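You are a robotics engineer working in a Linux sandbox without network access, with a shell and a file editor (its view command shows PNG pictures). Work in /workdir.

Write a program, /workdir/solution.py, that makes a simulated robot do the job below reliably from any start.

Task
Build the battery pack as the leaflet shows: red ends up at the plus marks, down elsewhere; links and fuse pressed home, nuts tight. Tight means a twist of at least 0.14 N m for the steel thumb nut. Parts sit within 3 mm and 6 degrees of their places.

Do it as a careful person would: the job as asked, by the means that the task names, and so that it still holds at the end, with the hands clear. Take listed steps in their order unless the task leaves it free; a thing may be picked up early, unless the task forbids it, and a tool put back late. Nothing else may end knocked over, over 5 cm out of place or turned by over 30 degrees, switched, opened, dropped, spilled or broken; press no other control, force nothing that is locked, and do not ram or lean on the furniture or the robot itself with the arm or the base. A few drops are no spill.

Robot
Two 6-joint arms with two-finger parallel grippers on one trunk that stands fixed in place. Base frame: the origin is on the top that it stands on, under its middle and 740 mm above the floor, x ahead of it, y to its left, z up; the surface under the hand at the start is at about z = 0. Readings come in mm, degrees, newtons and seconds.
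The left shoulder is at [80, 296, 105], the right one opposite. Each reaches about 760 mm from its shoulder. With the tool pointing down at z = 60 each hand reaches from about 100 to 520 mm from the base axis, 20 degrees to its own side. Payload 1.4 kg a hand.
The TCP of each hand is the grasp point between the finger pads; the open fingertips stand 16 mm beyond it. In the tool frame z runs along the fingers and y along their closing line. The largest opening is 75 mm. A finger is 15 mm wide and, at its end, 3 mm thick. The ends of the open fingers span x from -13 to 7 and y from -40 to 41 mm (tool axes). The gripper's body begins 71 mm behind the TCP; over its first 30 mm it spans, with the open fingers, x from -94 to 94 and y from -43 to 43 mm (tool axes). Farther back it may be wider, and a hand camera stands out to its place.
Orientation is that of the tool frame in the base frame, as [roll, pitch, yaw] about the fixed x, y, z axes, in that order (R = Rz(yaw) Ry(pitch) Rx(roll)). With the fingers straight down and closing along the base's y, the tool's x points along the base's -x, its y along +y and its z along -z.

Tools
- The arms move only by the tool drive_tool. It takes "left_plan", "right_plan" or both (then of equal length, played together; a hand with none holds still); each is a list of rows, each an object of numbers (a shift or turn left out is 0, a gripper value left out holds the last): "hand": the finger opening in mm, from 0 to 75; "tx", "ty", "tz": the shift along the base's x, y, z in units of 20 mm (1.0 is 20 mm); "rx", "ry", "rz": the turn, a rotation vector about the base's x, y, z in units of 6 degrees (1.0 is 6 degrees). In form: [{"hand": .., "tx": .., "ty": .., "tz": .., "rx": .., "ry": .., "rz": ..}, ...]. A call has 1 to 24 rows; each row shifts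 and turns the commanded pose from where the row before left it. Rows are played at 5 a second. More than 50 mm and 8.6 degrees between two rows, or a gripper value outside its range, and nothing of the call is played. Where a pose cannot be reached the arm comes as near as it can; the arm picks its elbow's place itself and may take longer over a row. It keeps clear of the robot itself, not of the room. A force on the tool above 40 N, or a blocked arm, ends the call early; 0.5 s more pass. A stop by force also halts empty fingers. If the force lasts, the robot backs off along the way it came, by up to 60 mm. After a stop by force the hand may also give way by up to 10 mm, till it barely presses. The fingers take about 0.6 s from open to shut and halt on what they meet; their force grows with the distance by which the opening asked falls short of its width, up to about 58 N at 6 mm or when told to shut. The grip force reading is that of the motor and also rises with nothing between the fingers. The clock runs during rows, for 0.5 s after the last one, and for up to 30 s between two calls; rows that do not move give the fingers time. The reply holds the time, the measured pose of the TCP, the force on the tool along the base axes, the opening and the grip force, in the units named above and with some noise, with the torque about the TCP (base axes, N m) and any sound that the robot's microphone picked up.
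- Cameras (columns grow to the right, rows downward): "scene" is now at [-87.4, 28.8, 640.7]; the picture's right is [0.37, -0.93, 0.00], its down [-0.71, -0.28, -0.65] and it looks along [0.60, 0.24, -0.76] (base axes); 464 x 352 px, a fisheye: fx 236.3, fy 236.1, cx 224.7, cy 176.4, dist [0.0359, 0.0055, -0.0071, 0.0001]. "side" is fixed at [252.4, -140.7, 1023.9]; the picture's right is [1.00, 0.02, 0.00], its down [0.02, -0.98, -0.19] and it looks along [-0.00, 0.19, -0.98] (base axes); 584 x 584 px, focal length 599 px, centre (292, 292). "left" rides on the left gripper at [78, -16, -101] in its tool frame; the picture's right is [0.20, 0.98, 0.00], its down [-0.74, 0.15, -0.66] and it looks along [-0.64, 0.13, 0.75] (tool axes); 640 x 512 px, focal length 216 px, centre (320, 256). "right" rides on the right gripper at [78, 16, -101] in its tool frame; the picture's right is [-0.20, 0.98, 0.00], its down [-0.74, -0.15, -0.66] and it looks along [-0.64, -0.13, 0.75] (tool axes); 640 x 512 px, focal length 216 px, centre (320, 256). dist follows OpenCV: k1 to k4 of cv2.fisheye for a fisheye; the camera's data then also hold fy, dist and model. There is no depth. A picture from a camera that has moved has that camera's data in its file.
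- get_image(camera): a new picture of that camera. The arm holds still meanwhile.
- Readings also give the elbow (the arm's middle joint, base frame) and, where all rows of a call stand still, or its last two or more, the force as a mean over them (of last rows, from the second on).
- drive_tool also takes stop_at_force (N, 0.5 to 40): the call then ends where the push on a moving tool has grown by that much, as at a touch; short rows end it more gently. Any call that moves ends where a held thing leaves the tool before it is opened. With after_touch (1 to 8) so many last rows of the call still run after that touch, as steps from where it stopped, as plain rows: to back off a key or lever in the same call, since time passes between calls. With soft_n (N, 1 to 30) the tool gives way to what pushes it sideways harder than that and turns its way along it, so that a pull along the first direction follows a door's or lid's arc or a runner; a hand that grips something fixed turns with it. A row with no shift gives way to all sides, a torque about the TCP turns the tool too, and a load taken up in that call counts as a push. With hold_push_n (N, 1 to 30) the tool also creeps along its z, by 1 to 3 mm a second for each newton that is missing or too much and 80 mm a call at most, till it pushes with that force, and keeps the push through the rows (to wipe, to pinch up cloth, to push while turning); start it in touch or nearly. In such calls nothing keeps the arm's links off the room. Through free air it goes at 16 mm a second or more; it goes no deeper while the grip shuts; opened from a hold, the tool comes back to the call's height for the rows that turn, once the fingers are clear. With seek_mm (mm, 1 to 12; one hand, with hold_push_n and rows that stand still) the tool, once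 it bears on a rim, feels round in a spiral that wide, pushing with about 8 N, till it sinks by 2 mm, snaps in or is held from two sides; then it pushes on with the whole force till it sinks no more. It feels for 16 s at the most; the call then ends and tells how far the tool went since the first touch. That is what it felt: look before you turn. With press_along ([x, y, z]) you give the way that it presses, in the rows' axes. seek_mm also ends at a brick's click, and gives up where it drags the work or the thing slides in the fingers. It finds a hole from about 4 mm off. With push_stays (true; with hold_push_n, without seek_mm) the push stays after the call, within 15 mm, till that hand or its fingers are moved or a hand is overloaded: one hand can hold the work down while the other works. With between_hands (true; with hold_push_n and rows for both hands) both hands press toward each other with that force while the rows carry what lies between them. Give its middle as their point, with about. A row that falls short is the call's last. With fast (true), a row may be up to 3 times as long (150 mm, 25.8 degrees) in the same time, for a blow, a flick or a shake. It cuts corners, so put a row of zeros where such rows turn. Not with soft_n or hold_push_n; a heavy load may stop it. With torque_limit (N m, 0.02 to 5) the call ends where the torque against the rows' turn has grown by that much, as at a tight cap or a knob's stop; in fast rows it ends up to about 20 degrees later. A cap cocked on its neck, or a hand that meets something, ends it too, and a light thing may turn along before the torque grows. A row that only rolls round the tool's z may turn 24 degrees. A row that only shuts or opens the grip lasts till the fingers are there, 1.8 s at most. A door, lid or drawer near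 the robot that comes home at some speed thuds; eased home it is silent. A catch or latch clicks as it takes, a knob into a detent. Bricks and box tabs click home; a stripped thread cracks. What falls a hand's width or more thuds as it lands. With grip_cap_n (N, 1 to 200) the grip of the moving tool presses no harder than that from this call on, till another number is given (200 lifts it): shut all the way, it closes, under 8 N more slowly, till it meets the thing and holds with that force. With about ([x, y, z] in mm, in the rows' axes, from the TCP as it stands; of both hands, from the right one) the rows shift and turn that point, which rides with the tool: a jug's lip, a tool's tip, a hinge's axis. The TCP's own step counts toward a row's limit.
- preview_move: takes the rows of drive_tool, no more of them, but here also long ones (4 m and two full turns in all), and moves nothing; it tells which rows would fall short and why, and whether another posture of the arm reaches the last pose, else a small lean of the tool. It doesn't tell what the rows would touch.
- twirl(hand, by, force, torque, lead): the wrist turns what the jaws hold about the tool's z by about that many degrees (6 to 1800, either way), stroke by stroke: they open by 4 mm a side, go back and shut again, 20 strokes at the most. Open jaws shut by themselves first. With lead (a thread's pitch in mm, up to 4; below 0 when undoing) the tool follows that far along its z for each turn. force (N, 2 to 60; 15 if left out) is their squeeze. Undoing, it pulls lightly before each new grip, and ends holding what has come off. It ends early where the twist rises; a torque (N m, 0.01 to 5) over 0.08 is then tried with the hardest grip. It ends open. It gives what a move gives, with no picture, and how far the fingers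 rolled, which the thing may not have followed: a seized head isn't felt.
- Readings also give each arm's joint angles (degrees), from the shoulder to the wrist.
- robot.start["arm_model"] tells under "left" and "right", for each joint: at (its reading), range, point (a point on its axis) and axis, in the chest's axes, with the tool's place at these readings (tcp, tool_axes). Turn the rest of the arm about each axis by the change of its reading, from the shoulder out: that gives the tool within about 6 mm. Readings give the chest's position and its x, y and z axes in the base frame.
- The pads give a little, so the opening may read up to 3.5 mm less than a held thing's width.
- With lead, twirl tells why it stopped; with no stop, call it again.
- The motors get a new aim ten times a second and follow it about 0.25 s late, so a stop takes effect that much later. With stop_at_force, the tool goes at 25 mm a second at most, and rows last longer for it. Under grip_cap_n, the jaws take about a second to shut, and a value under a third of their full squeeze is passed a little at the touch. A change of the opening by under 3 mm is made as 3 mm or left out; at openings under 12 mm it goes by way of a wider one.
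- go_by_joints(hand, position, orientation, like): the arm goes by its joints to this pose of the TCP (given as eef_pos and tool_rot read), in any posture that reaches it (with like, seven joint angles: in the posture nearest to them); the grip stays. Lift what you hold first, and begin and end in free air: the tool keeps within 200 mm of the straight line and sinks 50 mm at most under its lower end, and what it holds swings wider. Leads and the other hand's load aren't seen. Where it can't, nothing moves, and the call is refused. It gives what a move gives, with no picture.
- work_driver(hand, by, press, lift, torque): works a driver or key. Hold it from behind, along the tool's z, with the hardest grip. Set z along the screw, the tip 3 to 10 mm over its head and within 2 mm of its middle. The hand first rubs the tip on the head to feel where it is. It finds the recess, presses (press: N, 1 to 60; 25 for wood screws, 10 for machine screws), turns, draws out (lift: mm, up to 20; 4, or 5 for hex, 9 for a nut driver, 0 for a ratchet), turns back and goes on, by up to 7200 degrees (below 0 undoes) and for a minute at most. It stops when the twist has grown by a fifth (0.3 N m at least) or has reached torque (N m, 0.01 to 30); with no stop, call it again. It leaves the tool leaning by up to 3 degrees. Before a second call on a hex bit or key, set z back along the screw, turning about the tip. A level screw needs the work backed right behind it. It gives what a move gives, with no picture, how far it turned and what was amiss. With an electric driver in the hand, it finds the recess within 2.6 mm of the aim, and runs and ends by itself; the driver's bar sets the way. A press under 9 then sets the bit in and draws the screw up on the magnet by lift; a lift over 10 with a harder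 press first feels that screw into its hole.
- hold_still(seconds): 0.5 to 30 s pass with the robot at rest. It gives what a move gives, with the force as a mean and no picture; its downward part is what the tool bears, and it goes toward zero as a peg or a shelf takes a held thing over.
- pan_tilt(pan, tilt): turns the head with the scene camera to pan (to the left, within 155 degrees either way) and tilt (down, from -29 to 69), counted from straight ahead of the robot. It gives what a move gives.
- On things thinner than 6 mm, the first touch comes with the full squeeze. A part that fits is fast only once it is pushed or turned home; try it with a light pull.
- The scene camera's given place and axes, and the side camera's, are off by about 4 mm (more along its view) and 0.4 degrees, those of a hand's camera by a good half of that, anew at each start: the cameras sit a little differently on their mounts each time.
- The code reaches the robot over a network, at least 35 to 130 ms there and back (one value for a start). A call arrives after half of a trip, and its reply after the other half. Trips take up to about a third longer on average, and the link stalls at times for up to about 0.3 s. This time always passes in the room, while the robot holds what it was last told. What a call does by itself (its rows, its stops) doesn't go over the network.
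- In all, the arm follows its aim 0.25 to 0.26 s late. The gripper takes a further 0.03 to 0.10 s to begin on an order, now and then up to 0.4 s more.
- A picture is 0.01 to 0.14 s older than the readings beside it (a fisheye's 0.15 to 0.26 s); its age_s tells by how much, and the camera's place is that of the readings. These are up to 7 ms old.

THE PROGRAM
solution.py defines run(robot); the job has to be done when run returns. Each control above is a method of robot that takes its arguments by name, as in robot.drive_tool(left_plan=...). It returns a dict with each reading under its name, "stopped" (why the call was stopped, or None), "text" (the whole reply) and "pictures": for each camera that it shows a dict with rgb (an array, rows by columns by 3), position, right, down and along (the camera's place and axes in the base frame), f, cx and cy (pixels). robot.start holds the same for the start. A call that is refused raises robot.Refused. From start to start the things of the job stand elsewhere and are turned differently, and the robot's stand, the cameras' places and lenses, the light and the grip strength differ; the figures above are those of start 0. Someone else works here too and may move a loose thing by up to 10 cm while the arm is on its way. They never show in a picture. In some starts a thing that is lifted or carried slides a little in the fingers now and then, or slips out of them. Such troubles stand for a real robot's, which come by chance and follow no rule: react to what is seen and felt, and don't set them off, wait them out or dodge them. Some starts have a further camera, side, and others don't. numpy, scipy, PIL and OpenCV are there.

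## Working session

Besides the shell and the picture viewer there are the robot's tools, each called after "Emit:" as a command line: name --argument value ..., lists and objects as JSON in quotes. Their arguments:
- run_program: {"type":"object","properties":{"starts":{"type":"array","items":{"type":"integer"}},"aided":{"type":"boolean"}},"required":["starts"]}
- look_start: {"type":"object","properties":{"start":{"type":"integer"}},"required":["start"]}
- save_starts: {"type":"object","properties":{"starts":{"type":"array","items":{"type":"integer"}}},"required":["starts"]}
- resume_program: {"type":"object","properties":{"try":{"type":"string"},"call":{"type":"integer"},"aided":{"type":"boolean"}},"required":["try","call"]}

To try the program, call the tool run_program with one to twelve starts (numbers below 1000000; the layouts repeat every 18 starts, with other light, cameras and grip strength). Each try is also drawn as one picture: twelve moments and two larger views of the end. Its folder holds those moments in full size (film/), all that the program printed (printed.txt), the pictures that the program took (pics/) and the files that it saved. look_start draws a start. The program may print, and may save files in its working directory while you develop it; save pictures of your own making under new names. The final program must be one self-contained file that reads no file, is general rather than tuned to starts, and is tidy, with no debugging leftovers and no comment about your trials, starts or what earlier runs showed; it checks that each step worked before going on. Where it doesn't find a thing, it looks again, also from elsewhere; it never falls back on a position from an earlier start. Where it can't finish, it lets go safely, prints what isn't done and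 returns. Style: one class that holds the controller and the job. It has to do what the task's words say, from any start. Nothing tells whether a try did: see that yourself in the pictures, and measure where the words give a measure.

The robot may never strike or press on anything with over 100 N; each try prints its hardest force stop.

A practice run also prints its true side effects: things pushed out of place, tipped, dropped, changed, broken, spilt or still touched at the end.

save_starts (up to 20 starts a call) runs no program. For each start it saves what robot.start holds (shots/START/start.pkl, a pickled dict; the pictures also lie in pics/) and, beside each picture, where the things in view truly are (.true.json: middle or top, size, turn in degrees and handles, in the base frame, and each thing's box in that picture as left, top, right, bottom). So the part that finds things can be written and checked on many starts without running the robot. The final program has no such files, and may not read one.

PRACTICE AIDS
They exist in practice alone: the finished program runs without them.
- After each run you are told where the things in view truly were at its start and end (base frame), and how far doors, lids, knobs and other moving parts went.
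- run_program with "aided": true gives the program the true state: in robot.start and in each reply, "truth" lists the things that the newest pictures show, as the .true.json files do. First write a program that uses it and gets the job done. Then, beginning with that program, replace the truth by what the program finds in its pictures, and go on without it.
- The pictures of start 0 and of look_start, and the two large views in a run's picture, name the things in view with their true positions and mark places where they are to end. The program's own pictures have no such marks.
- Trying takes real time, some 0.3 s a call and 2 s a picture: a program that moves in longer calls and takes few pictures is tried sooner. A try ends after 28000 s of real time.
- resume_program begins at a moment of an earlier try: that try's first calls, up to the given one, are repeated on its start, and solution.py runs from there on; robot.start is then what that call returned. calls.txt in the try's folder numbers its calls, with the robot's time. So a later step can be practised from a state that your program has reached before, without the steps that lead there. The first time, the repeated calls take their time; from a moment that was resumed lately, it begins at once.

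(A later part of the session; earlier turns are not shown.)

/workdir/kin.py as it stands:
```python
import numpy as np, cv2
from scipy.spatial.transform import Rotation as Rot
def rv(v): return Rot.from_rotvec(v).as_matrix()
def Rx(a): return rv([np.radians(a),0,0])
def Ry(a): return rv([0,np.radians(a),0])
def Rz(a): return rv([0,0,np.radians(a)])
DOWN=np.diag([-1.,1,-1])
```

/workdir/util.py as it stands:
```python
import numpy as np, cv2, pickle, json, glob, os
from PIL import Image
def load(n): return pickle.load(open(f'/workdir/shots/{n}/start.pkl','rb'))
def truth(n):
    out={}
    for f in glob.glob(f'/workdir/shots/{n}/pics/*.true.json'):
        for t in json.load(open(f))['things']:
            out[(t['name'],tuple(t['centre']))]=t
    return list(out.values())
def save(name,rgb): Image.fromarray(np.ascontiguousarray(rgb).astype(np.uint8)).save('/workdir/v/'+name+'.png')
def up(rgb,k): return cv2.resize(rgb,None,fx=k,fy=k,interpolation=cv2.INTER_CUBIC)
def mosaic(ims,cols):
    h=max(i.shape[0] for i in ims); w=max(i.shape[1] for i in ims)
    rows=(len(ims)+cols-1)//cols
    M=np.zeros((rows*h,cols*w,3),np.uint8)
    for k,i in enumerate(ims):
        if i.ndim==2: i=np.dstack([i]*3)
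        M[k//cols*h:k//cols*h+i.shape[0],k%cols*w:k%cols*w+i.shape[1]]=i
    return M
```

View /workdir/runs/002_start1/film.png

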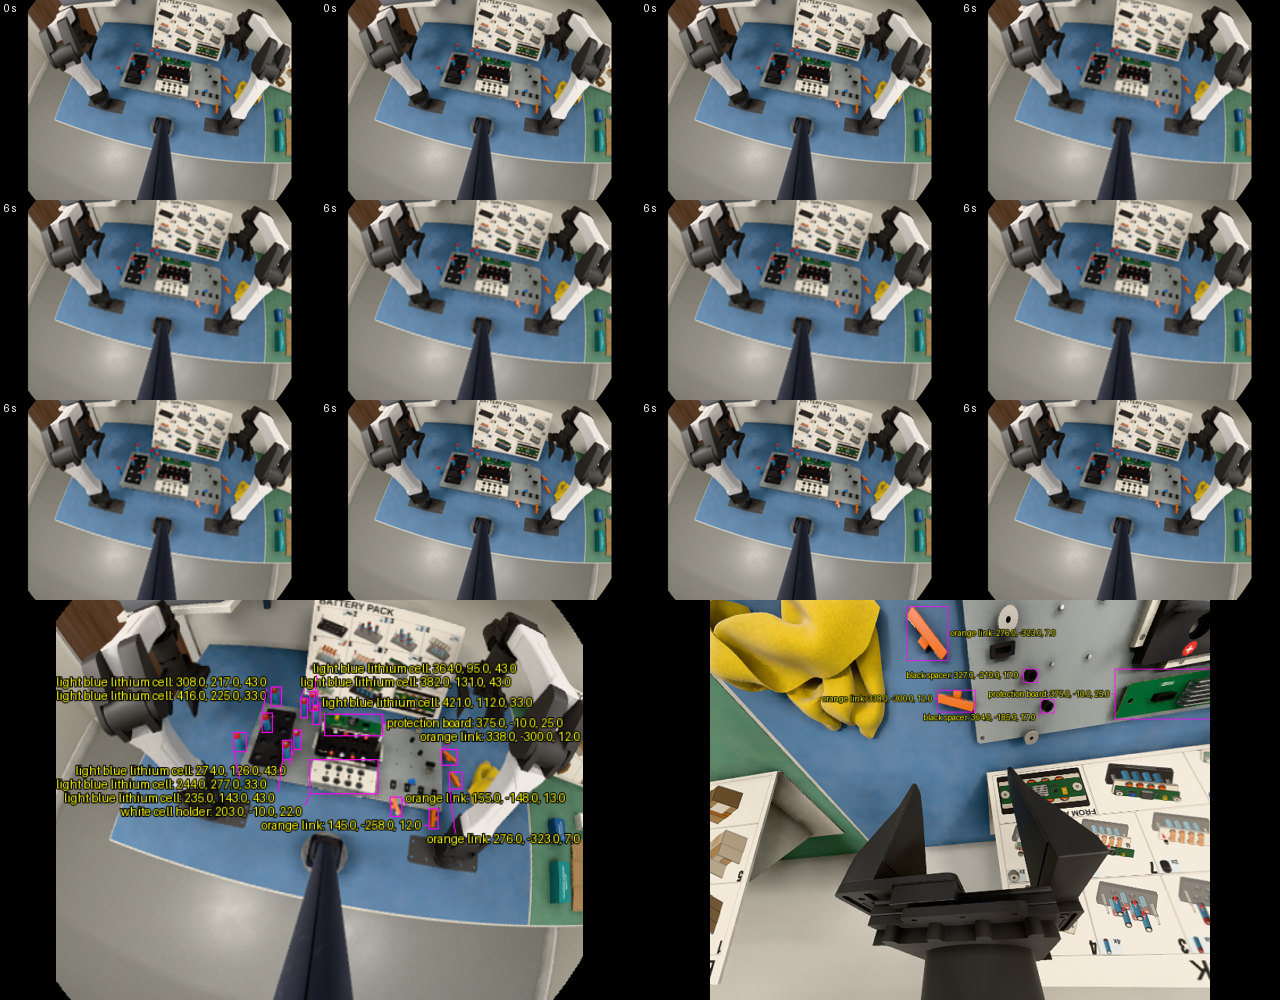

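```bash
cd /workdir; cat >> util.py <<'E'
def ray(p,uv):
    u,v=uv; x=(u-p['cx'])/p['f']; y=(v-p['cy'])/p.get('fy',p['f'])
    if p.get('model')=='fisheye':
        td=np.hypot(x,y); t=td; k=p['dist']
        for _ in range(10): t=td/(1+k[0]*t**2+k[1]*t**4+k[2]*t**6+k[3]*t**8)
        s=np.tan(t)/td; x*=s; y*=s
    d=np.array(p['right'])*x+np.array(p['down'])*y+np.array(p['along']); return np.array(p['position']),d/np.linalg.norm(d)
def tri(*obs):
    A=np.zeros((3,3)); b=np.zeros(3)
    for p,uv in obs:
        o,d=ray(p,uv); M=np.eye(3)-np.outer(d,d); A+=M; b+=M@o
    return np.linalg.solve(A,b)
def onz(p,uv,z):
    o,d=ray(p,uv); return o+d*(z-o[2])/d[2]
E
python3 -c "
from util import *
P=load(0)['pictures']
print('shelf corner',tri((P['scene'],(190,80)),(P['side'],(420,38))))
print('leaflet bottom right',tri((P['scene'],(985/3,560/3)),(P['side'],(438,414))))
print('leaflet bottom left', onz(P['side'],(447,190),2))
P=load(10)['pictures']
save('a',mosaic([up(load(n)['pictures']['scene']['rgb'],2) for n in (4,5,10,11)],2))
"

```

```text
shelf corner [402.51195637 316.09474151 361.74085136]
leaflet bottom right [ 494.85536879 -138.34440273   16.22944836]
leaflet bottom left [525.33413681 253.5678657    2.        ]
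```

View /workdir/v/a.png

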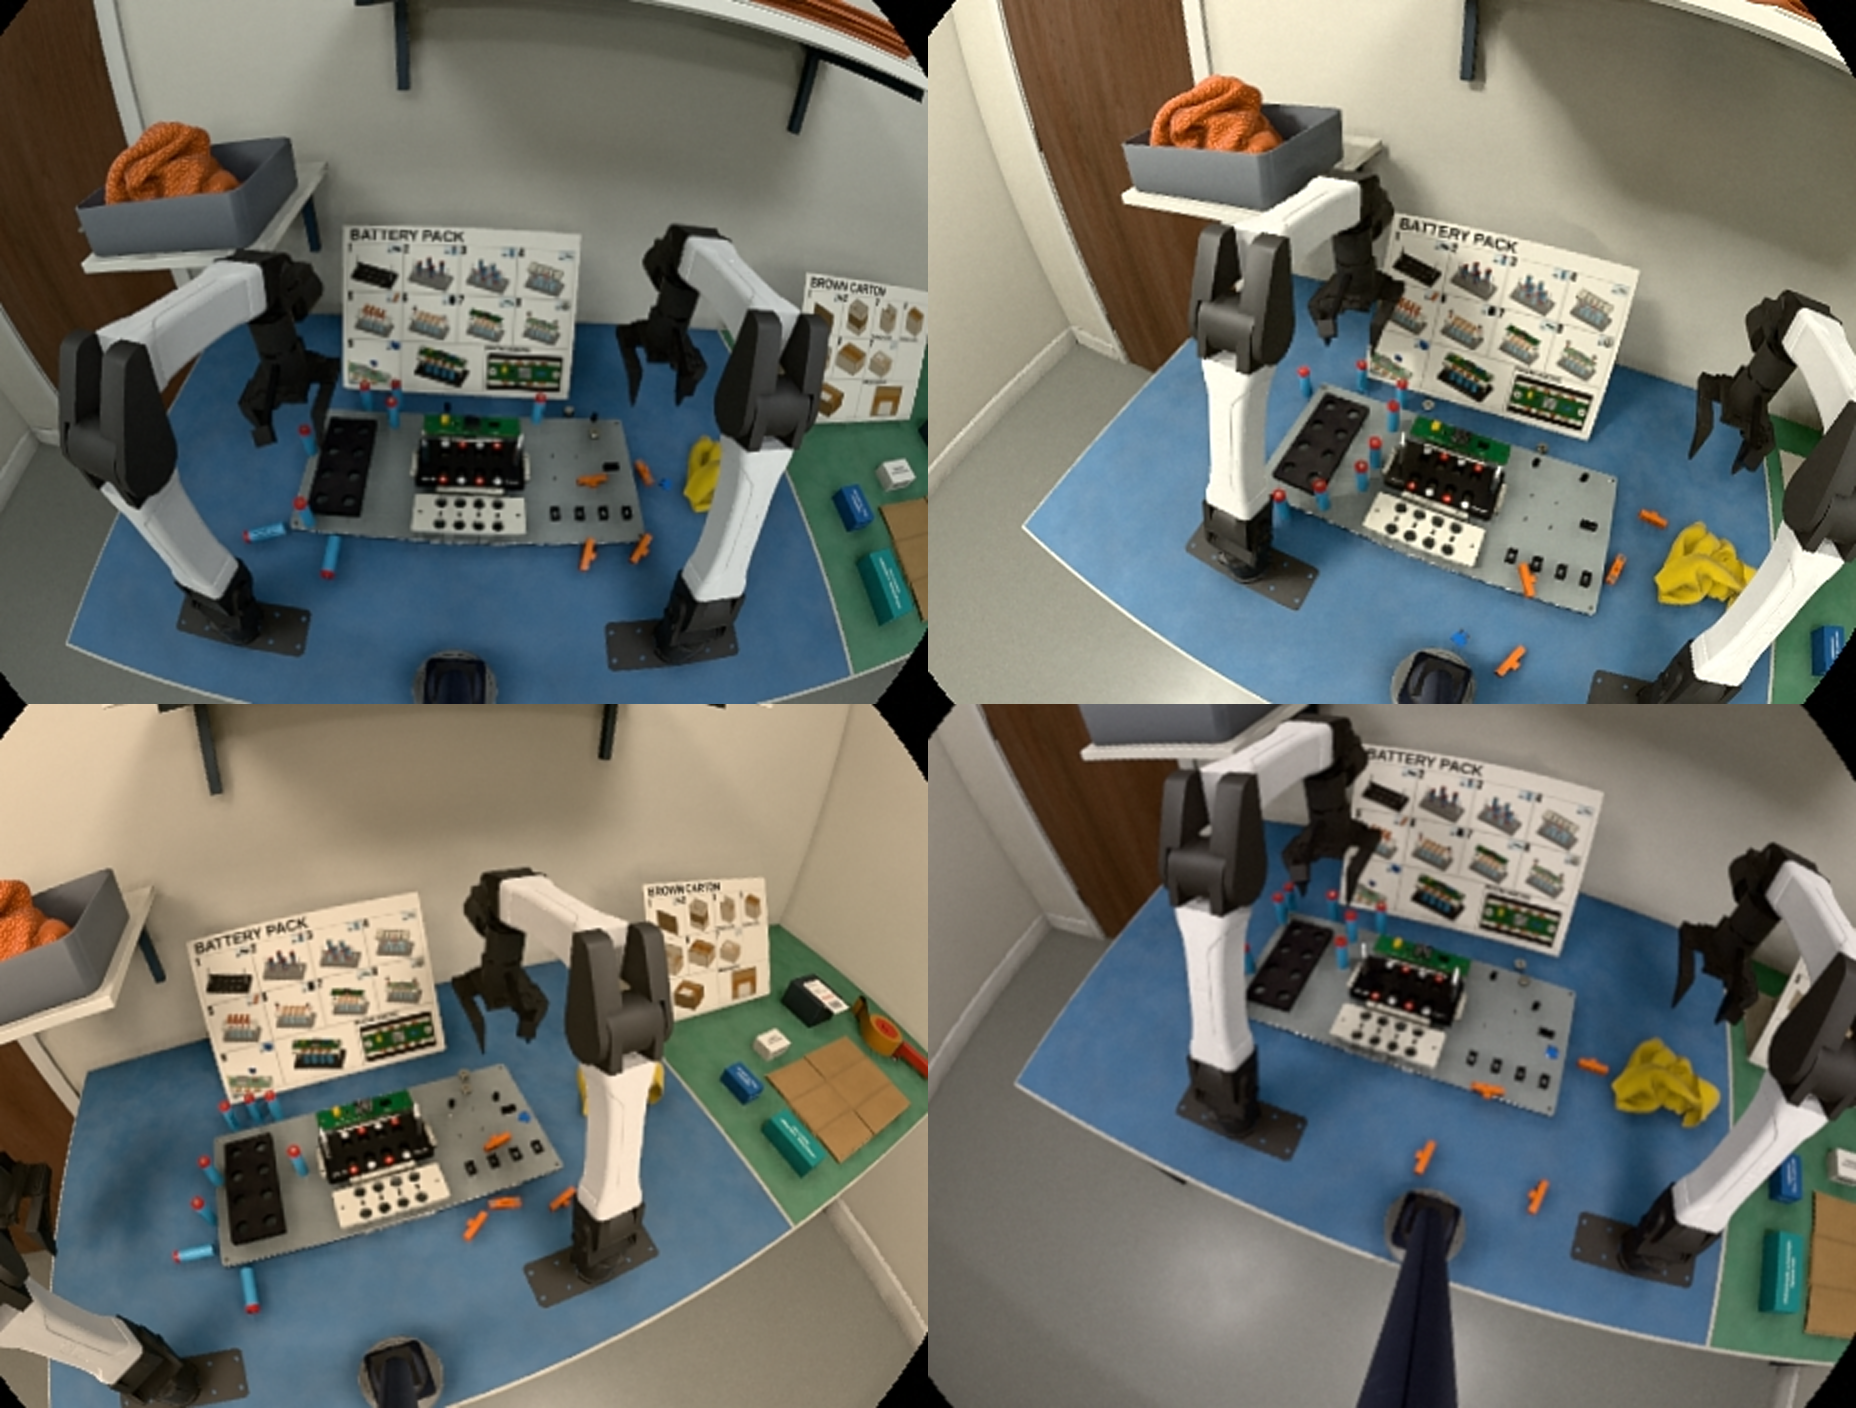

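```bash
cd /workdir; cat >> kin.py <<'E'
UPPER,FORE,FORE_BEND,WRIST=264.0,252.24,np.radians(13.76),73.9
TIP=np.array([43.6,0,166.6])
BASE={'left':np.array([60.,300,104.8]),'right':np.array([60.,-300,104.8])}
SIGN={'left':-1,'right':1}
LO=np.array([-148,-88,2,-88,2,-118.]); HI=np.array([173,118,175,88,178,118.])
def fk(h,q):
    s=SIGN[h]; A=Rz(s*q[0]); sh=BASE[h]+A@[20,0,0]
    el=sh+A@Ry(q[1])@[0,0,UPPER]
    j4=el+A@Ry(q[1]+q[2]-13.76)@[0,0,FORE]
    B=A@Ry(q[1]+q[2]+q[3]); w=j4+B@[0,0,WRIST]
    R=B@Rx(s*(q[4]-90))@Rz(s*q[5])
    return w+R@TIP,R,(sh,el,j4,w)
def ik(h,p,R):
    s=SIGN[h]; w=np.asarray(p,float)-R@TIP-BASE[h]
    a=np.arctan2(w[1],w[0]); L=Rz(-np.degrees(a))@R
    z=L[:,2]; b=-np.arcsin(np.clip(z[1],-1,1)); pit=np.arctan2(z[0],z[2])%(2*np.pi)
    M=(Ry(np.degrees(pit))@Rx(np.degrees(b))).T@L; c=np.arctan2(M[1,0],M[0,0])
    r=np.hypot(w[0],w[1])-20-WRIST*np.sin(pit); zz=w[2]-WRIST*np.cos(pit)
    d=np.hypot(r,zz); ce=(d*d-UPPER**2-FORE**2)/(2*UPPER*FORE)
    if abs(ce)>1: return None
    e=np.arccos(ce); q2=np.arctan2(r,zz)-np.arctan2(FORE*np.sin(e),UPPER+FORE*np.cos(e))
    q3=e+FORE_BEND
    return np.degrees([s*a,q2,q3,pit-q2-q3,np.pi/2+s*b,s*c])
def ok(q,m=2): return q is not None and (q>LO+m).all() and (q<HI-m).all()
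def j6(q): return np.array(q)[[0,1,3,4,5,6]]
E
python3 -c "
from util import *; from kin import *
for n in (0,1,2,4,12):
  d=load(n)
  for h in ('left','right'):
    q=j6(d['arm_model'][h]['at']); p,R,_=fk(h,q); R0=Rot.from_euler('xyz',d[h+'_tool_rot'],degrees=True).as_matrix()
    print(n,h,q,np.round(p-d[h+'_eef_pos'],2),np.round(Rot.from_matrix(R@R0.T).as_rotvec(degrees=True),2),np.round(ik(h,p,R)-q,2), d[h+'_tool_rot'])
    P=d['pictures'][h]; print('     cam',np.round(R0.T@(P['position']-d[h+'_eef_pos']),1),np.round(R0.T@P['right'],4),np.round(R0.T@P['along'],4))
"
cat > ex.py <<'E'
import sys; sys.path.insert(0,'/workdir')
import pickle,time
from kin import *
class X:
    def __init__(s,robot):
        s.r=robot; s.last=robot.start; s.log=[]; s.cmd={h:s.pose(h) for h in SIGN}
    def pose(s,h):
        return np.array(s.last[h+'_eef_pos']), Rot.from_euler('xyz',s.last[h+'_tool_rot'],degrees=True).as_matrix()
    def drive(s,**k):
        t=time.time(); s.last=s.r.drive_tool(**k); s.log.append(('drive',k,{a:b for a,b in s.last.items() if a!='pictures'}))
        if s.last['stopped']: print('STOP',s.last['stopped'])
        s.dt=time.time()-t
    def go(s,h,p,R,hand=None,tail=1):
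        q=ik(h,p,R)
        if not ok(q): print('unreachable',p,q); return False
        p0,R0=s.cmd[h]; d=np.array(p)-p0; w=Rot.from_matrix(R@R0.T).as_rotvec(degrees=True)
        n=int(max(np.linalg.norm(d)/30,np.linalg.norm(w)/7))+1
        row=dict(zip(['tx','ty','tz','rx','ry','rz'],map(float,[*(d/n/20),*(w/n/6)])))
        if hand is not None: row['hand']=hand
        s.drive(**{h+'_plan':[row]*n+[{}]*tail})
        s.cmd[h]=(np.array(p,float),R) if not s.last['stopped'] else s.pose(h)
        p1,R1=s.pose(h); print(h,'want',np.round(p,1),'err',np.round(p1-p,1),np.round(Rot.from_matrix(R1@R.T).as_rotvec(degrees=True),1),'dq',np.round(j6(s.last[h+'_joint angles'])-q,1),s.last[h+'_ft_force'],'%.1fs t=%.1f'%(s.dt,s.last['time']))
        return True
    def pic(s,c):
        t=time.time(); r=s.r.get_image(camera=c); s.log.append(('pic',c,r,{a:b for a,b in s.last.items() if a!='pictures'},dict(s.cmd))); print('pic %d %.1fs'%(sum(l[0]=='pic' for l in s.log)-1,time.time()-t)); return r
    def dump(s): pickle.dump(s.log,open('log.pkl','wb'))
E
cat > solution.py <<'E'
import sys; sys.path.insert(0,'/workdir')
from ex import *
def run(robot):
    x=X(robot)
    T=Ry(-35)@DOWN
    x.go('left',[420,240,170],Ry(-20)@DOWN)
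    for y,z,xx in [(250,220,560),(250,140,515),(140,140,515),(140,220,560),(40,220,560),(40,140,515)]:
        x.go('left',[xx,y,z],T); r=x.pic('left')
    print({k:v for k,v in r.items() if k!='pictures'})
    x.go('left',[440,140,150],Ry(-10)@DOWN); x.pic('left')
    x.go('left',[380,140,130],DOWN); x.pic('left')
    x.go('left',[300,140,100],DOWN); x.pic('left')
    x.go('left',[380,180,140],Rz(-60)@DOWN); x.pic('left')
    x.go('left',[330,300,150],Ry(-10)@DOWN); x.pic('left')
    x.go('right',[430,-60,90],Ry(-10)@DOWN); x.pic('right')
    x.go('right',[370,-100,60],DOWN); x.pic('right')
    x.go('right',[260,-30,60],DOWN); x.pic('right')
    x.go('right',[260,-100,110],DOWN); x.pic('right')
    x.dump()
E
```

```text
0 left [12.13 24.47 73.12 82.09 89.71 11.89] [ 0.38 -0.   -0.29] [-0.05  0.05 -0.04] [ 0. -0. -0.  0.  0.  0.] [-179.7, 0.3, 179.8]
     cam [  78.1  -15.8 -101.4] [2.012e-01 9.795e-01 2.000e-04] [-0.6428  0.1318  0.7546]
0 right [ 0.19 24.83 72.81 82.18 89.69  0.53] [ 0.61 -0.07 -0.54] [ 0.01  0.02 -0.04] [-0.  0. -0.  0.  0. -0.] [179.7, 0.2, 179.7]
     cam [  77.5   17.6 -100.6] [-0.2048  0.9788 -0.001 ] [-0.643  -0.1337  0.7542]
1 left [-36.06   0.52 103.87  75.48  90.24 -35.79] [ 0.53  0.13 -0.56] [-0.03  0.03 -0.03] [-0. -0.  0. -0.  0.  0.] [179.7, 0.0, -179.7]
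     cam [  77.9  -15.9 -101.1] [ 2.009e-01  9.796e-01 -3.000e-04] [-0.6429  0.132   0.7544]
1 right [ 0.24 24.85 72.79 82.23 89.82  0.6 ] [ 0.49  0.1  -0.75] [-0.02 -0.03  0.04] [0. 0. 0. 0. 0. 0.] [179.8, 0.1, 179.6]
     cam [  77.5   17.8 -100.3] [-2.037e-01  9.791e-01 -4.000e-04] [-0.6434 -0.1335  0.7538]
2 left [ 0.48 -9.46 73.52 87.1  89.93  0.65] [ 0.59  0.12 -0.37] [-0.02 -0.04 -0.05] [-0. -0.  0. -0.  0. -0.] [-179.6, 28.8, -179.7]
     cam [  78.1  -15.8 -101.1] [0.2022 0.9794 0.001 ] [-0.6442  0.1322  0.7534]
2 right [ 0.28 24.86 72.59 82.68 89.74  0.43] [ 0.44 -0.17 -0.44] [-0.04  0.03  0.05] [ 0.  0. -0. -0.  0.  0.] [179.7, -0.1, 179.8]
     cam [  77.5   17.5 -100.9] [-2.020e-01  9.793e-01  3.000e-04] [-0.6431 -0.1329  0.7542]
4 left [11.44  3.76 99.34 76.82 89.63 11.17] [ 0.2  -0.14 -0.56] [ 0.02 -0.01  0.03] [-0. -0.  0.  0.  0. -0.] [-179.6, 0.0, 179.7]
     cam [  78.6  -16.3 -101. ] [ 0.2032  0.9792 -0.0016] [-0.6426  0.1346  0.7543]
4 right [ 0.23 24.84 72.84 81.93 89.73  0.56] [ 0.46 -0.02 -0.49] [-0.03  0.01 -0.03] [-0. -0.  0.  0.  0. -0.] [179.7, 0.4, 179.7]
     cam [  77.7   17.9 -100.8] [-2.037e-01  9.790e-01 -8.000e-04] [-0.6425 -0.1331  0.7546]
12 left [  0.37   4.14 102.9   72.49  89.69   0.12] [ 0.45 -0.   -0.47] [-0.01  0.03 -0.05] [ 0.  0. -0.  0.  0.  0.] [-179.7, 0.5, 179.8]
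     cam [  78.2  -16.1 -101.3] [ 2.015e-01  9.795e-01 -2.000e-04] [-0.6421  0.1321  0.7553]
12 right [ 0.2  24.85 72.8  82.25 89.65  0.45] [ 0.37 -0.06 -0.57] [ 0.05  0.   -0.05] [-0. -0.  0.  0.  0. -0.] [179.7, 0.1, 179.8]
     cam [  77.8   17.6 -100.6] [-2.042e-01  9.789e-01 -6.000e-04] [-0.6421 -0.1334  0.7548]
```

Emit:
run_program --starts '[11]' --aided true

```text
start 11: the program ran to its end; ended at 27 s after 29 calls; force stops 0; side effects: none; picture: runs/003_start11/film.png
truly, at the start (base frame, mm): light blue lithium cell middle [426.0, 407.0, 43.0], turned -132.0 degrees; light blue lithium cell middle [467.0, 409.0, 33.0], turned -59.0 degrees; light blue lithium cell middle [223.0, 398.0, 43.0], turned -31.0 degrees; light blue lithium cell middle [301.0, 405.0, 43.0], turned 89.0 degrees; light blue lithium cell middle [423.0, 267.0, 43.0], turned -152.0 degrees; light blue lithium cell middle [471.0, 231.0, 33.0], turned 62.0 degrees; light blue lithium cell middle [470.0, 323.0, 33.0], turned -23.0 degrees; light blue lithium cell middle [363.0, 259.0, 43.0], turned 42.0 degrees; white cell holder middle [253.0, 140.0, 22.0], turned -90.0 degrees; black spacer middle [392.0, -65.0, 17.0], turned 76.0 degrees; black spacer middle [427.0, 15.0, 17.0], turned -178.0 degrees; protection board middle [425.0, 140.0, 25.0], turned -90.0 degrees; orange link middle [96.0, 33.0, 7.0], turned 84.0 degrees; orange link middle [216.0, -25.0, 17.0], turned -175.0 degrees; orange link middle [324.0, -178.0, 7.0], turned 1.0 degrees; orange link middle [93.0, -130.0, 7.0], turned 81.0 degrees
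truly, at the end (base frame, mm): light blue lithium cell middle [426.0, 407.0, 43.0], turned -132.0 degrees; light blue lithium cell middle [467.0, 409.0, 33.0], turned -59.0 degrees; light blue lithium cell middle [223.0, 398.0, 43.0], turned -31.0 degrees; light blue lithium cell middle [301.0, 405.0, 43.0], turned 89.0 degrees; light blue lithium cell middle [423.0, 267.0, 43.0], turned -152.0 degrees; light blue lithium cell middle [471.0, 231.0, 33.0], turned 62.0 degrees; light blue lithium cell middle [470.0, 323.0, 33.0], turned -23.0 degrees; light blue lithium cell middle [363.0, 259.0, 43.0], turned 42.0 degrees; white cell holder middle [253.0, 140.0, 22.0], turned -90.0 degrees; black spacer middle [392.0, -65.0, 17.0], turned 76.0 degrees; black spacer middle [427.0, 15.0, 17.0], turned -178.0 degrees; protection board middle [425.0, 140.0, 25.0], turned -90.0 degrees; orange link middle [96.0, 33.0, 7.0], turned 84.0 degrees; orange link middle [216.0, -25.0, 17.0], turned -175.0 degrees; orange link middle [324.0, -178.0, 7.0], turned 1.0 degrees; orange link middle [93.0, -130.0, 7.0], turned 81.0 degrees
': 'light blue lithium cell', 'centre': [363.0, 259.0, 43.0], 'size': [18.0, 18.0, 65.0], 'yaw': 42.0, 'tilt': 0, 'foot_top_z': [10.0, 75.0]}, {'name': 'white cell holder', 'centre': [253.0, 140.0, 22.0], 'size': [164.0, 60.0, 8.0], 'yaw': -90.0, 'tilt': 0, 'foot_top_z': [18.0, 26.0]}, {'name': 'black spacer', 'centre': [392.0, -65.0, 17.0], 'size': [11.0, 11.0, 14.0], 'yaw': 76.0, 'tilt': 0, 'foot_top_z': [10.0, 24.0]}, {'name': 'black spacer', 'centre': [427.0, 15.0, 17.0], 'size': [11.0, 11.0, 14.0], 'yaw': -178.0, 'tilt': 0, 'foot_top_z': [10.0, 24.0]}, {'name': 'protection board', 'centre': [425.0, 140.0, 25.0], 'size': [164.0, 40.0, 14.0], 'yaw':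 -90.0, 'tilt': 0, 'foot_top_z': [18.0, 32.0]}, {'name': 'orange link', 'centre': [96.0, 33.0, 7.0], 'size': [13.0, 48.0, 18.0], 'yaw': 84.0, 'tilt': 90, 'foot_top_z': [0.0, 13.0]}, {'name': 'orange link', 'centre': [216.0, -25.0, 17.0], 'size': [13.0, 48.0, 18.0], 'yaw': -175.0, 'tilt': 90, 'foot_top_z': [10.0, 23.0]}, {'name': 'orange link', 'centre': [324.0, -178.0, 7.0], 'size': [13.0, 48.0, 18.0], 'yaw': 1.0, 'tilt': 90, 'foot_top_z': [0.0, 13.0]}, {'name': 'orange link', 'centre': [93.0, -130.0, 7.0], 'size': [13.0, 48.0, 18.0], 'yaw': 81.0, 'tilt': 90, 'foot_top_z': [0.0, 13.0]}]}
left want [440 140 150] err [ 1.1 -0.4 -0.4] [ 0.  -0.3  0.3] dq [-0.   0.2 -0.1 -0.2  0.2  0.3] [-6.1, 2.2, -3.3] 1.2s t=10.5
pic 6 0.9s
left want [380 140 130] err [ 1.4  0.2 -1.4] [ 0.3 -0.1 -0.3] dq [ 0.   0.5 -0.3 -0.1  0.3 -0.3] [-4.3, 1.8, -2.5] 0.9s t=12.1
pic 7 0.5s
left want [300 140 100] err [ 0.2 -0.4 -0.8] [ 0.4  0.1 -0.3] dq [ 0.3  0.4 -0.2  0.1  0.3 -0. ] [2.6, -0.6, 1.5] 0.9s t=13.6
pic 8 0.5s
left want [380 180 140] err [ 0.6 -0.3  0.8] [-0.1 -0.5  0.1] dq [ 0.  -0.3  0.3 -0.6  0.1  0.1] [0.7, -1.1, -0.4] 1.7s t=16.3
pic 9 0.8s
left want [330 300 150] err [-0.3 -0.1 -1.9] [ 0.2 -0.  -0.4] dq [ 0.1 -0.1  0.5 -0.5  0.1 -0.2] [-1.6, 0.1, -1.7] 1.8s t=19.0
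pic 10 0.6s
right want [430 -60  90] err [-0.3 -0.5  2. ] [0.3 0.  0.3] dq [-0.1 -0.3  0.  -0.1 -0.3 -0.4] [0.5, 0.7, 1.1] 1.8s t=21.7
pic 11 0.9s
right want [ 370 -100   60] err [ 1.1 -1.5 -1.4] [-0.3 -0.2 -0.2] dq [-0.2  0.1  0.1 -0.4  0.3  0. ] [3.5, 1.1, 0.0] 1.0s t=23.2
pic 12 0.5s
right want [260 -30  60] err [-0.3  0.  -1. ] [-0.2  0.2  0.2] dq [-0.   0.4 -0.1  0.1 -0.1 -0.2] [1.8, 2.5, 0.0] 1.2s t=25.1
pic 13 0.6s
right want [ 260 -100  110] err [-0.8  1.9 -0.8] [-0.  -0.1 -0.3] dq [ 0.3  0.   0.2 -0.3  0.1  0.6] [3.0, 2.3, 0.1] 0.9s t=26.6
pic 14 0.5s
```

```bash
cd /workdir; cat >> util.py <<'E'
def pics(run):
    d=glob.glob(f'/workdir/runs/{run}*')[0]
    return [l for l in pickle.load(open(d+'/log.pkl','rb')) if l[0]=='pic']
def rgb(l): return l[2]['pictures'][l[1]]['rgb']
E
python3 -c "
from util import *
L=pics('003')
print(L[0][2].keys(), L[0][2]['text'])
save('a',mosaic([up(rgb(l)[::-1,::-1][150:,:],1.5) for l in L[:6]],2))
"

```

```text
dict_keys(['stopped', 'text', 'taken', 'truth', 'pictures']) taken
```

View /workdir/v/a.png

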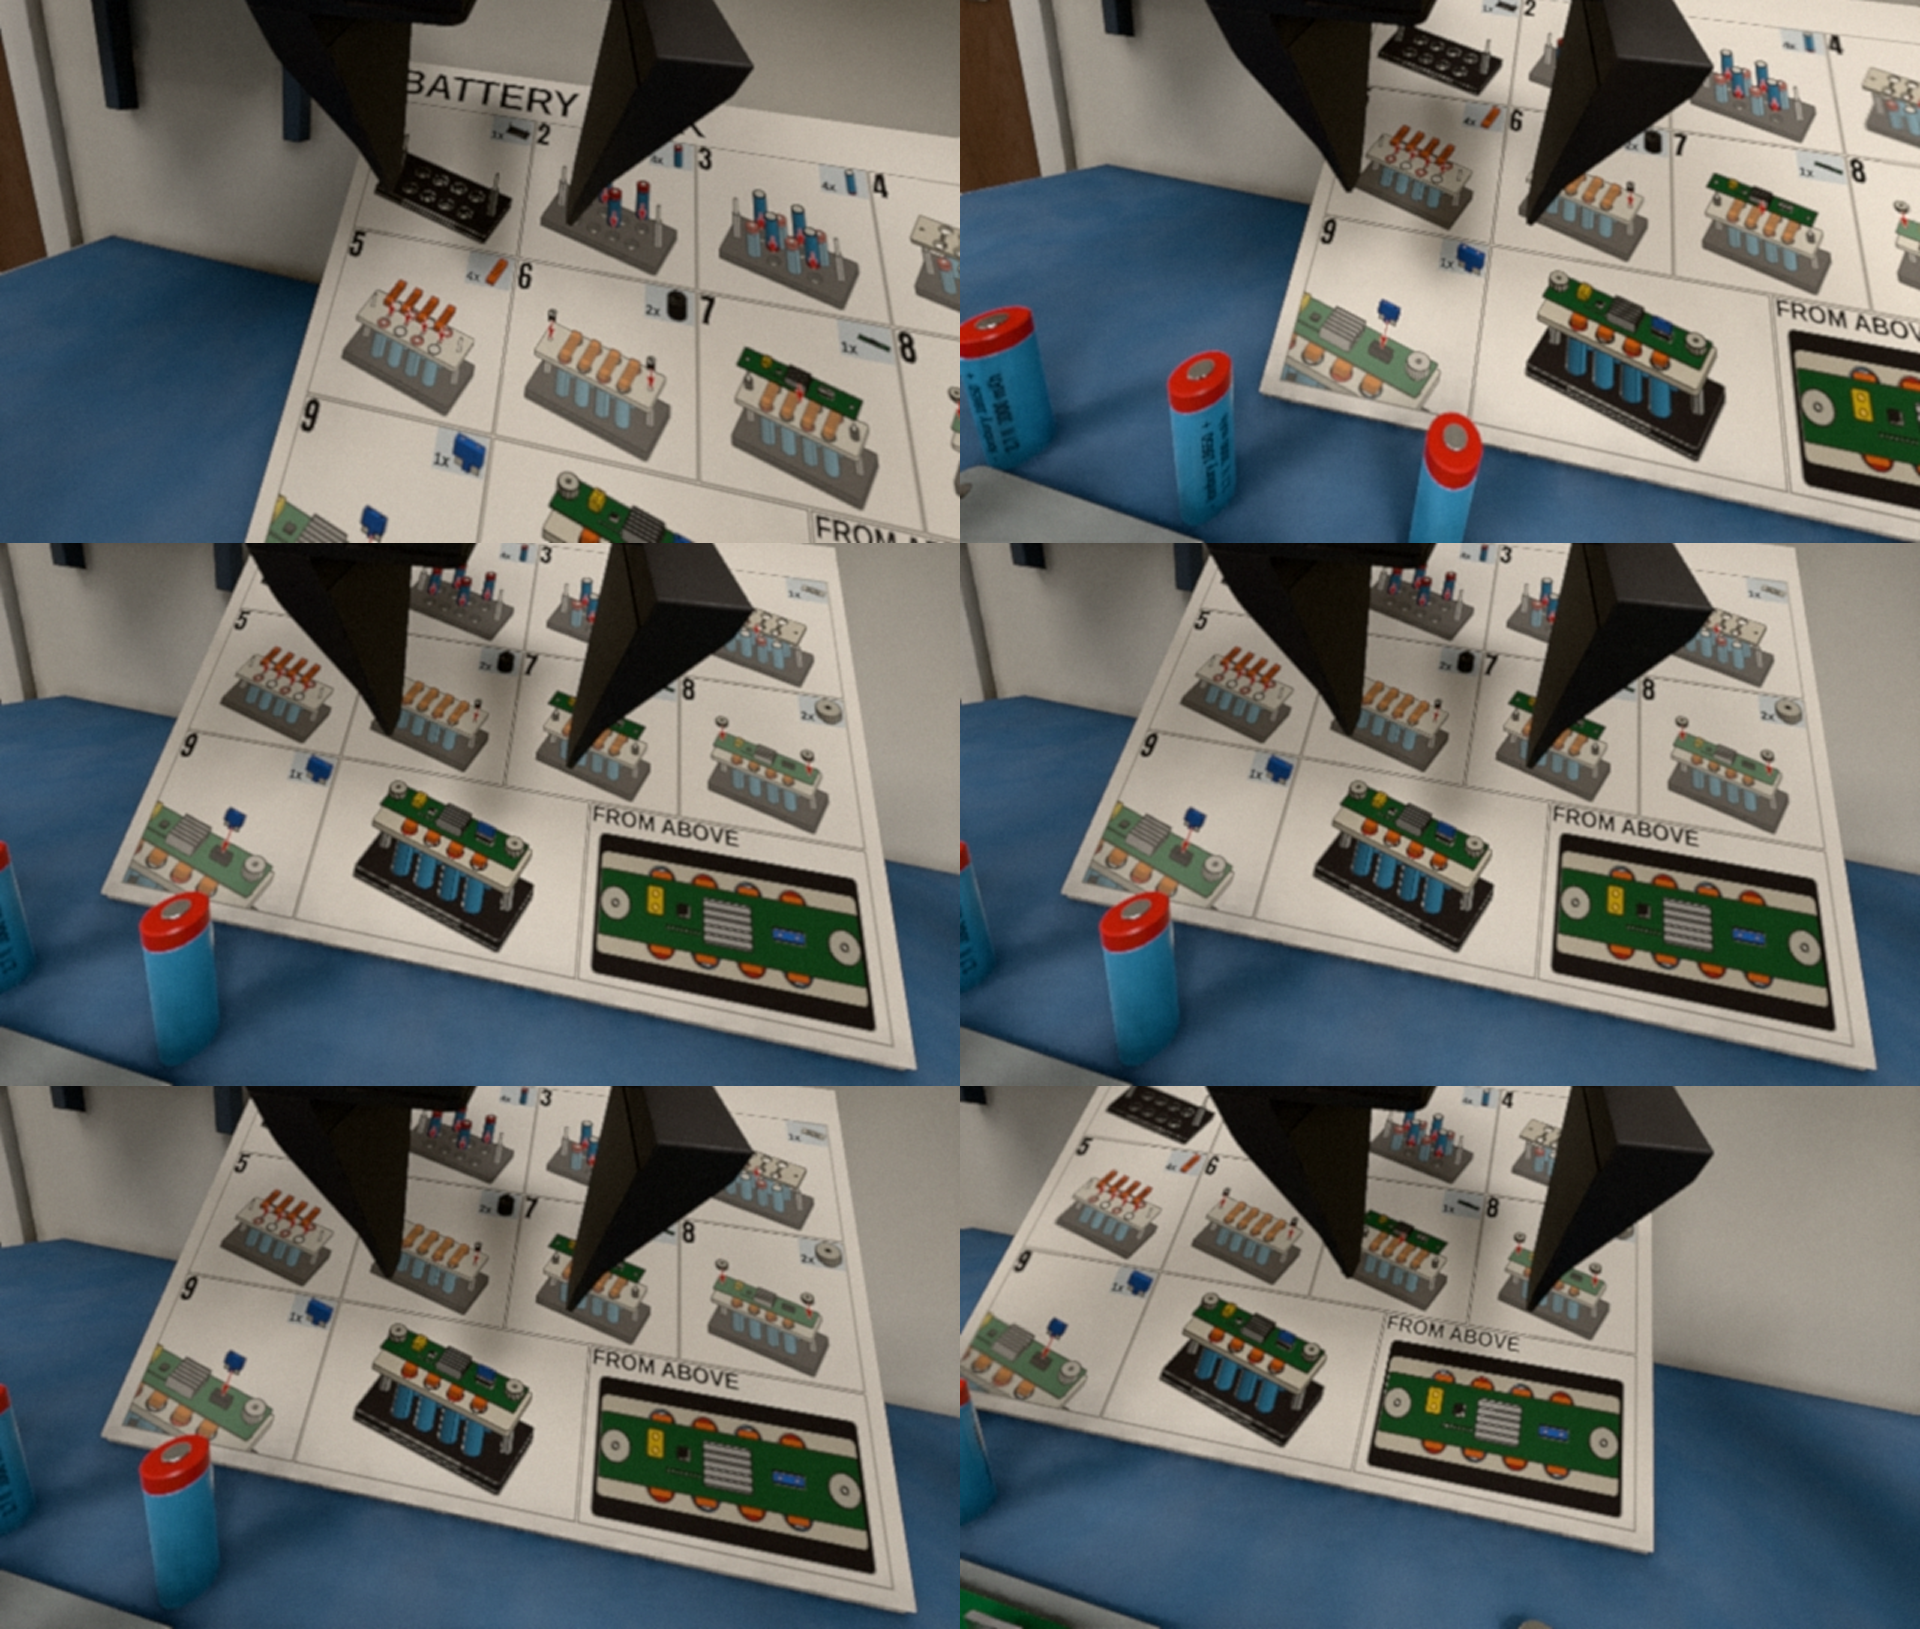

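```bash
cd /workdir; python3 -c "
from util import *
L=pics('003')
save('a',mosaic([up(rgb(l)[::-1,::-1][212:,:],1.5) for l in L[6:14]],2))
"

```

```text
(no output)
```

View /workdir/v/a.png

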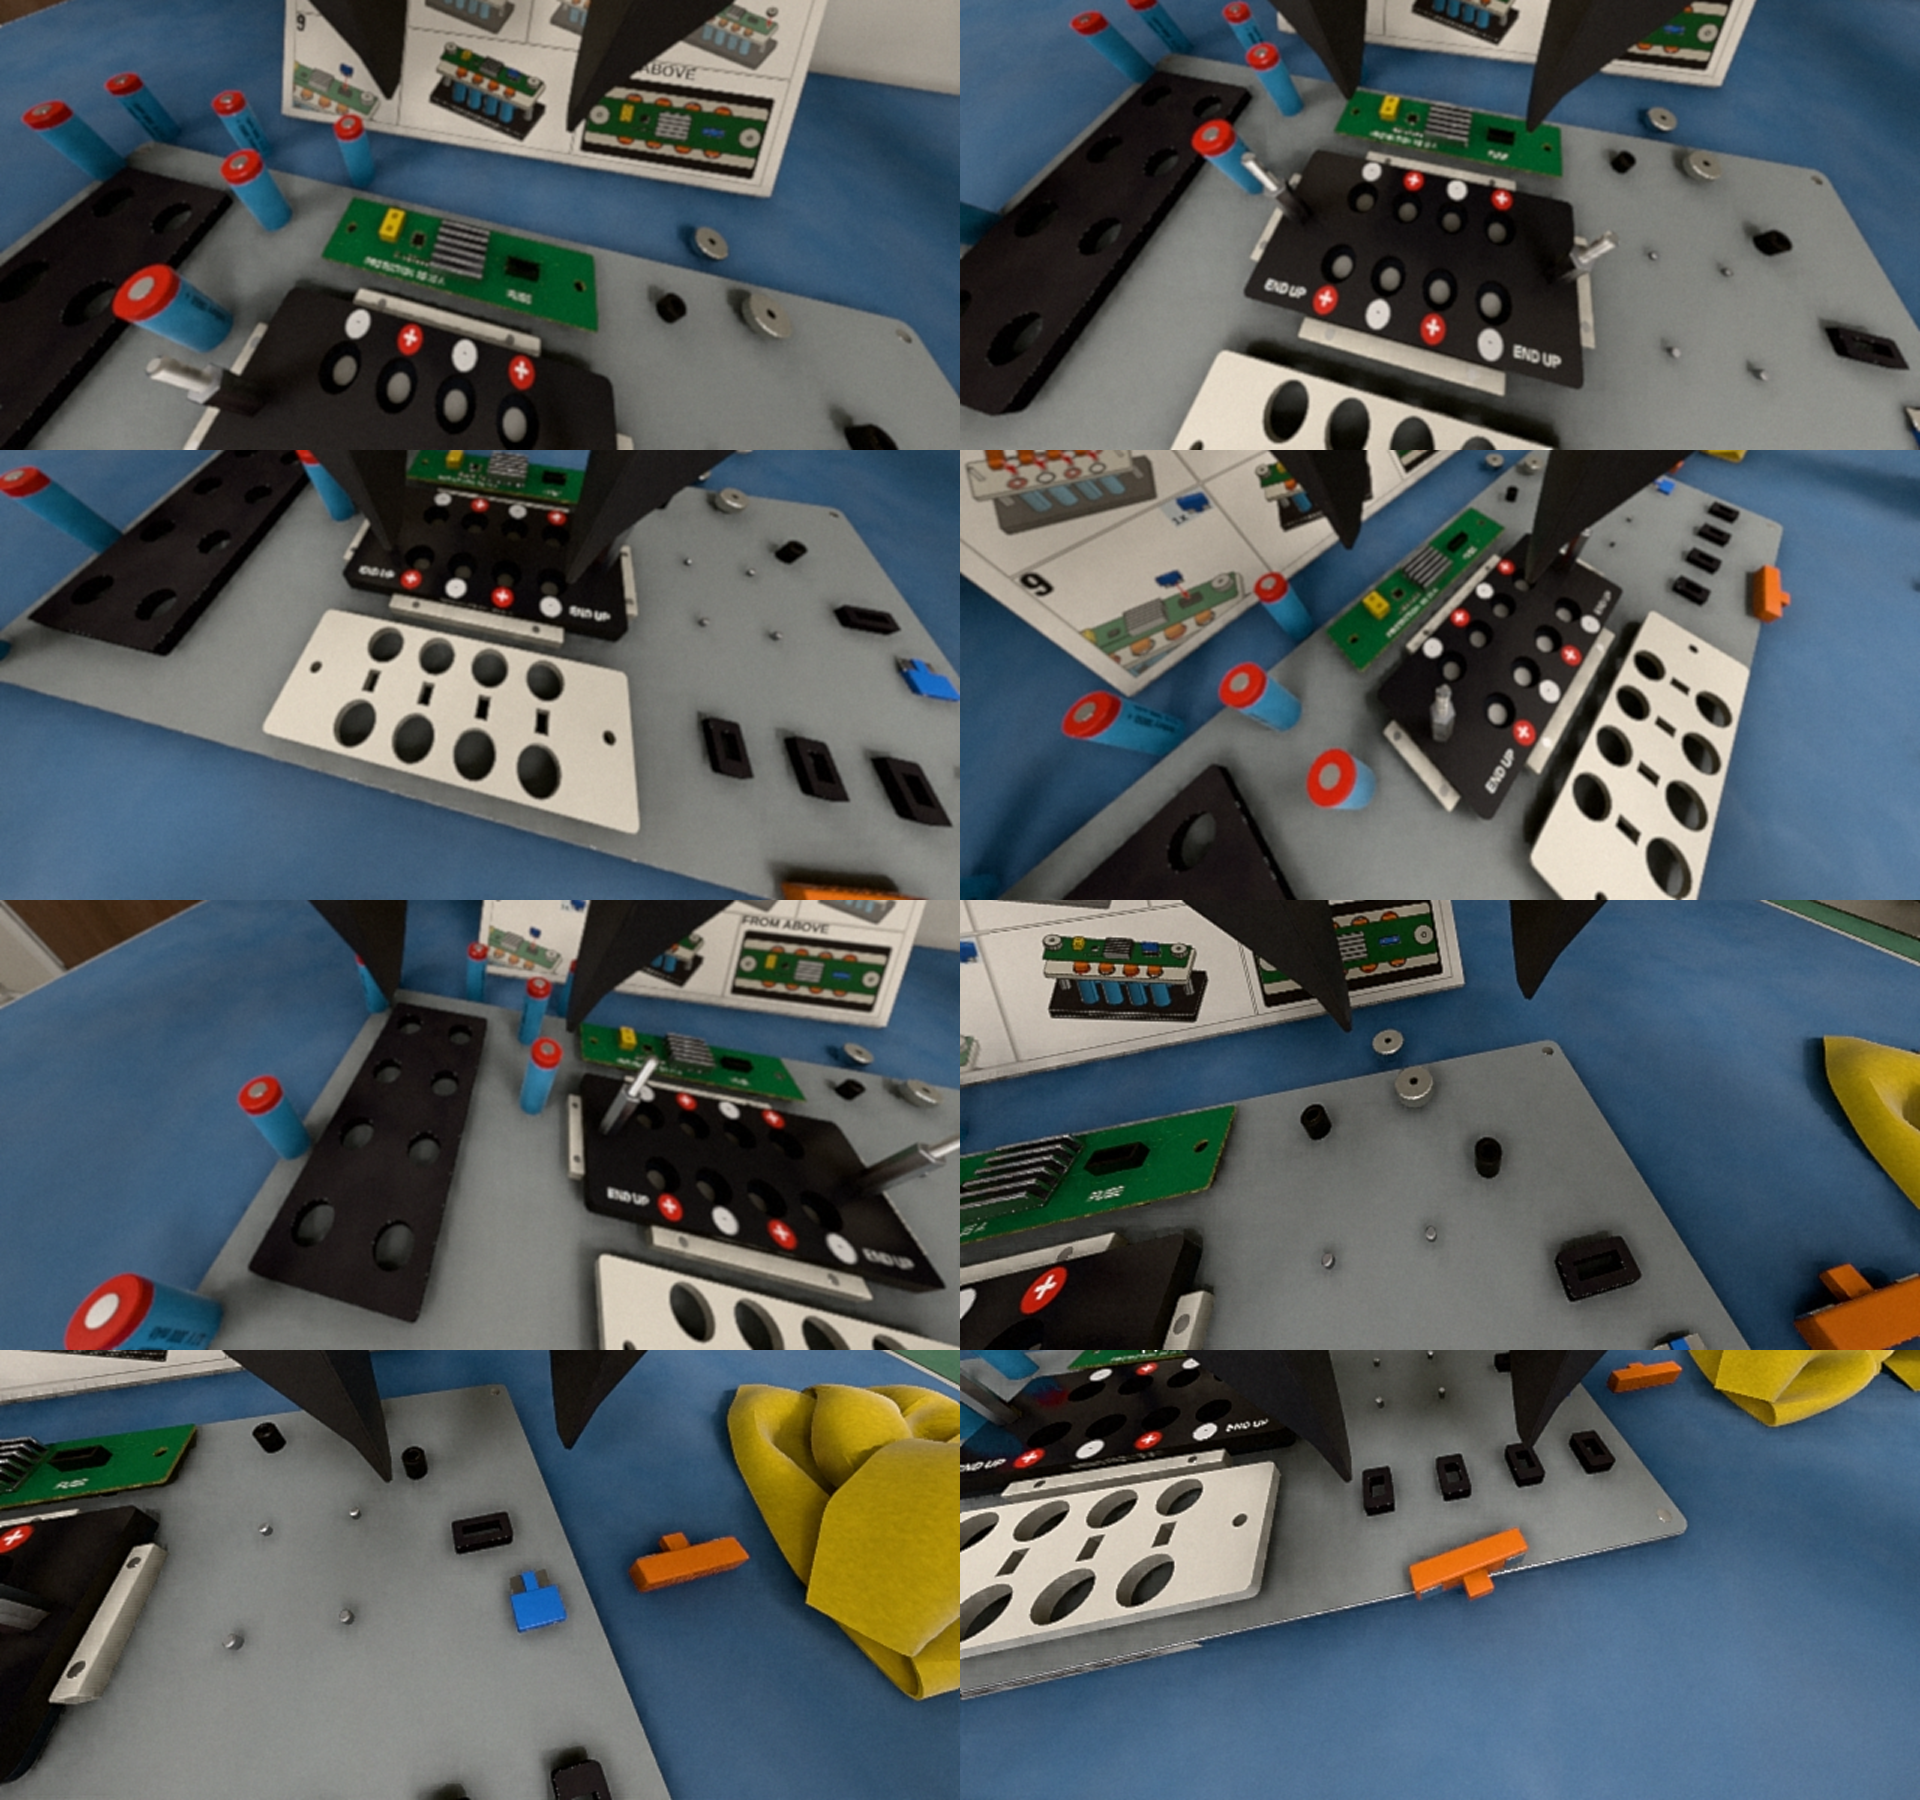

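Emit:
save_starts --starts '[18,21,26,32]'

```text
shots/18: start.pkl, pics/000_scene.true.json, pics/000_right.true.json, pics/000_left.true.json, pics/000_side.true.json
shots/21: start.pkl, pics/000_scene.true.json, pics/000_right.true.json, pics/000_left.true.json, pics/000_side.true.json
shots/26: start.pkl, pics/000_scene.true.json, pics/000_right.true.json, pics/000_left.true.json, pics/000_side.true.json
shots/32: start.pkl, pics/000_scene.true.json, pics/000_right.true.json, pics/000_left.true.json, pics/000_side.true.json
```

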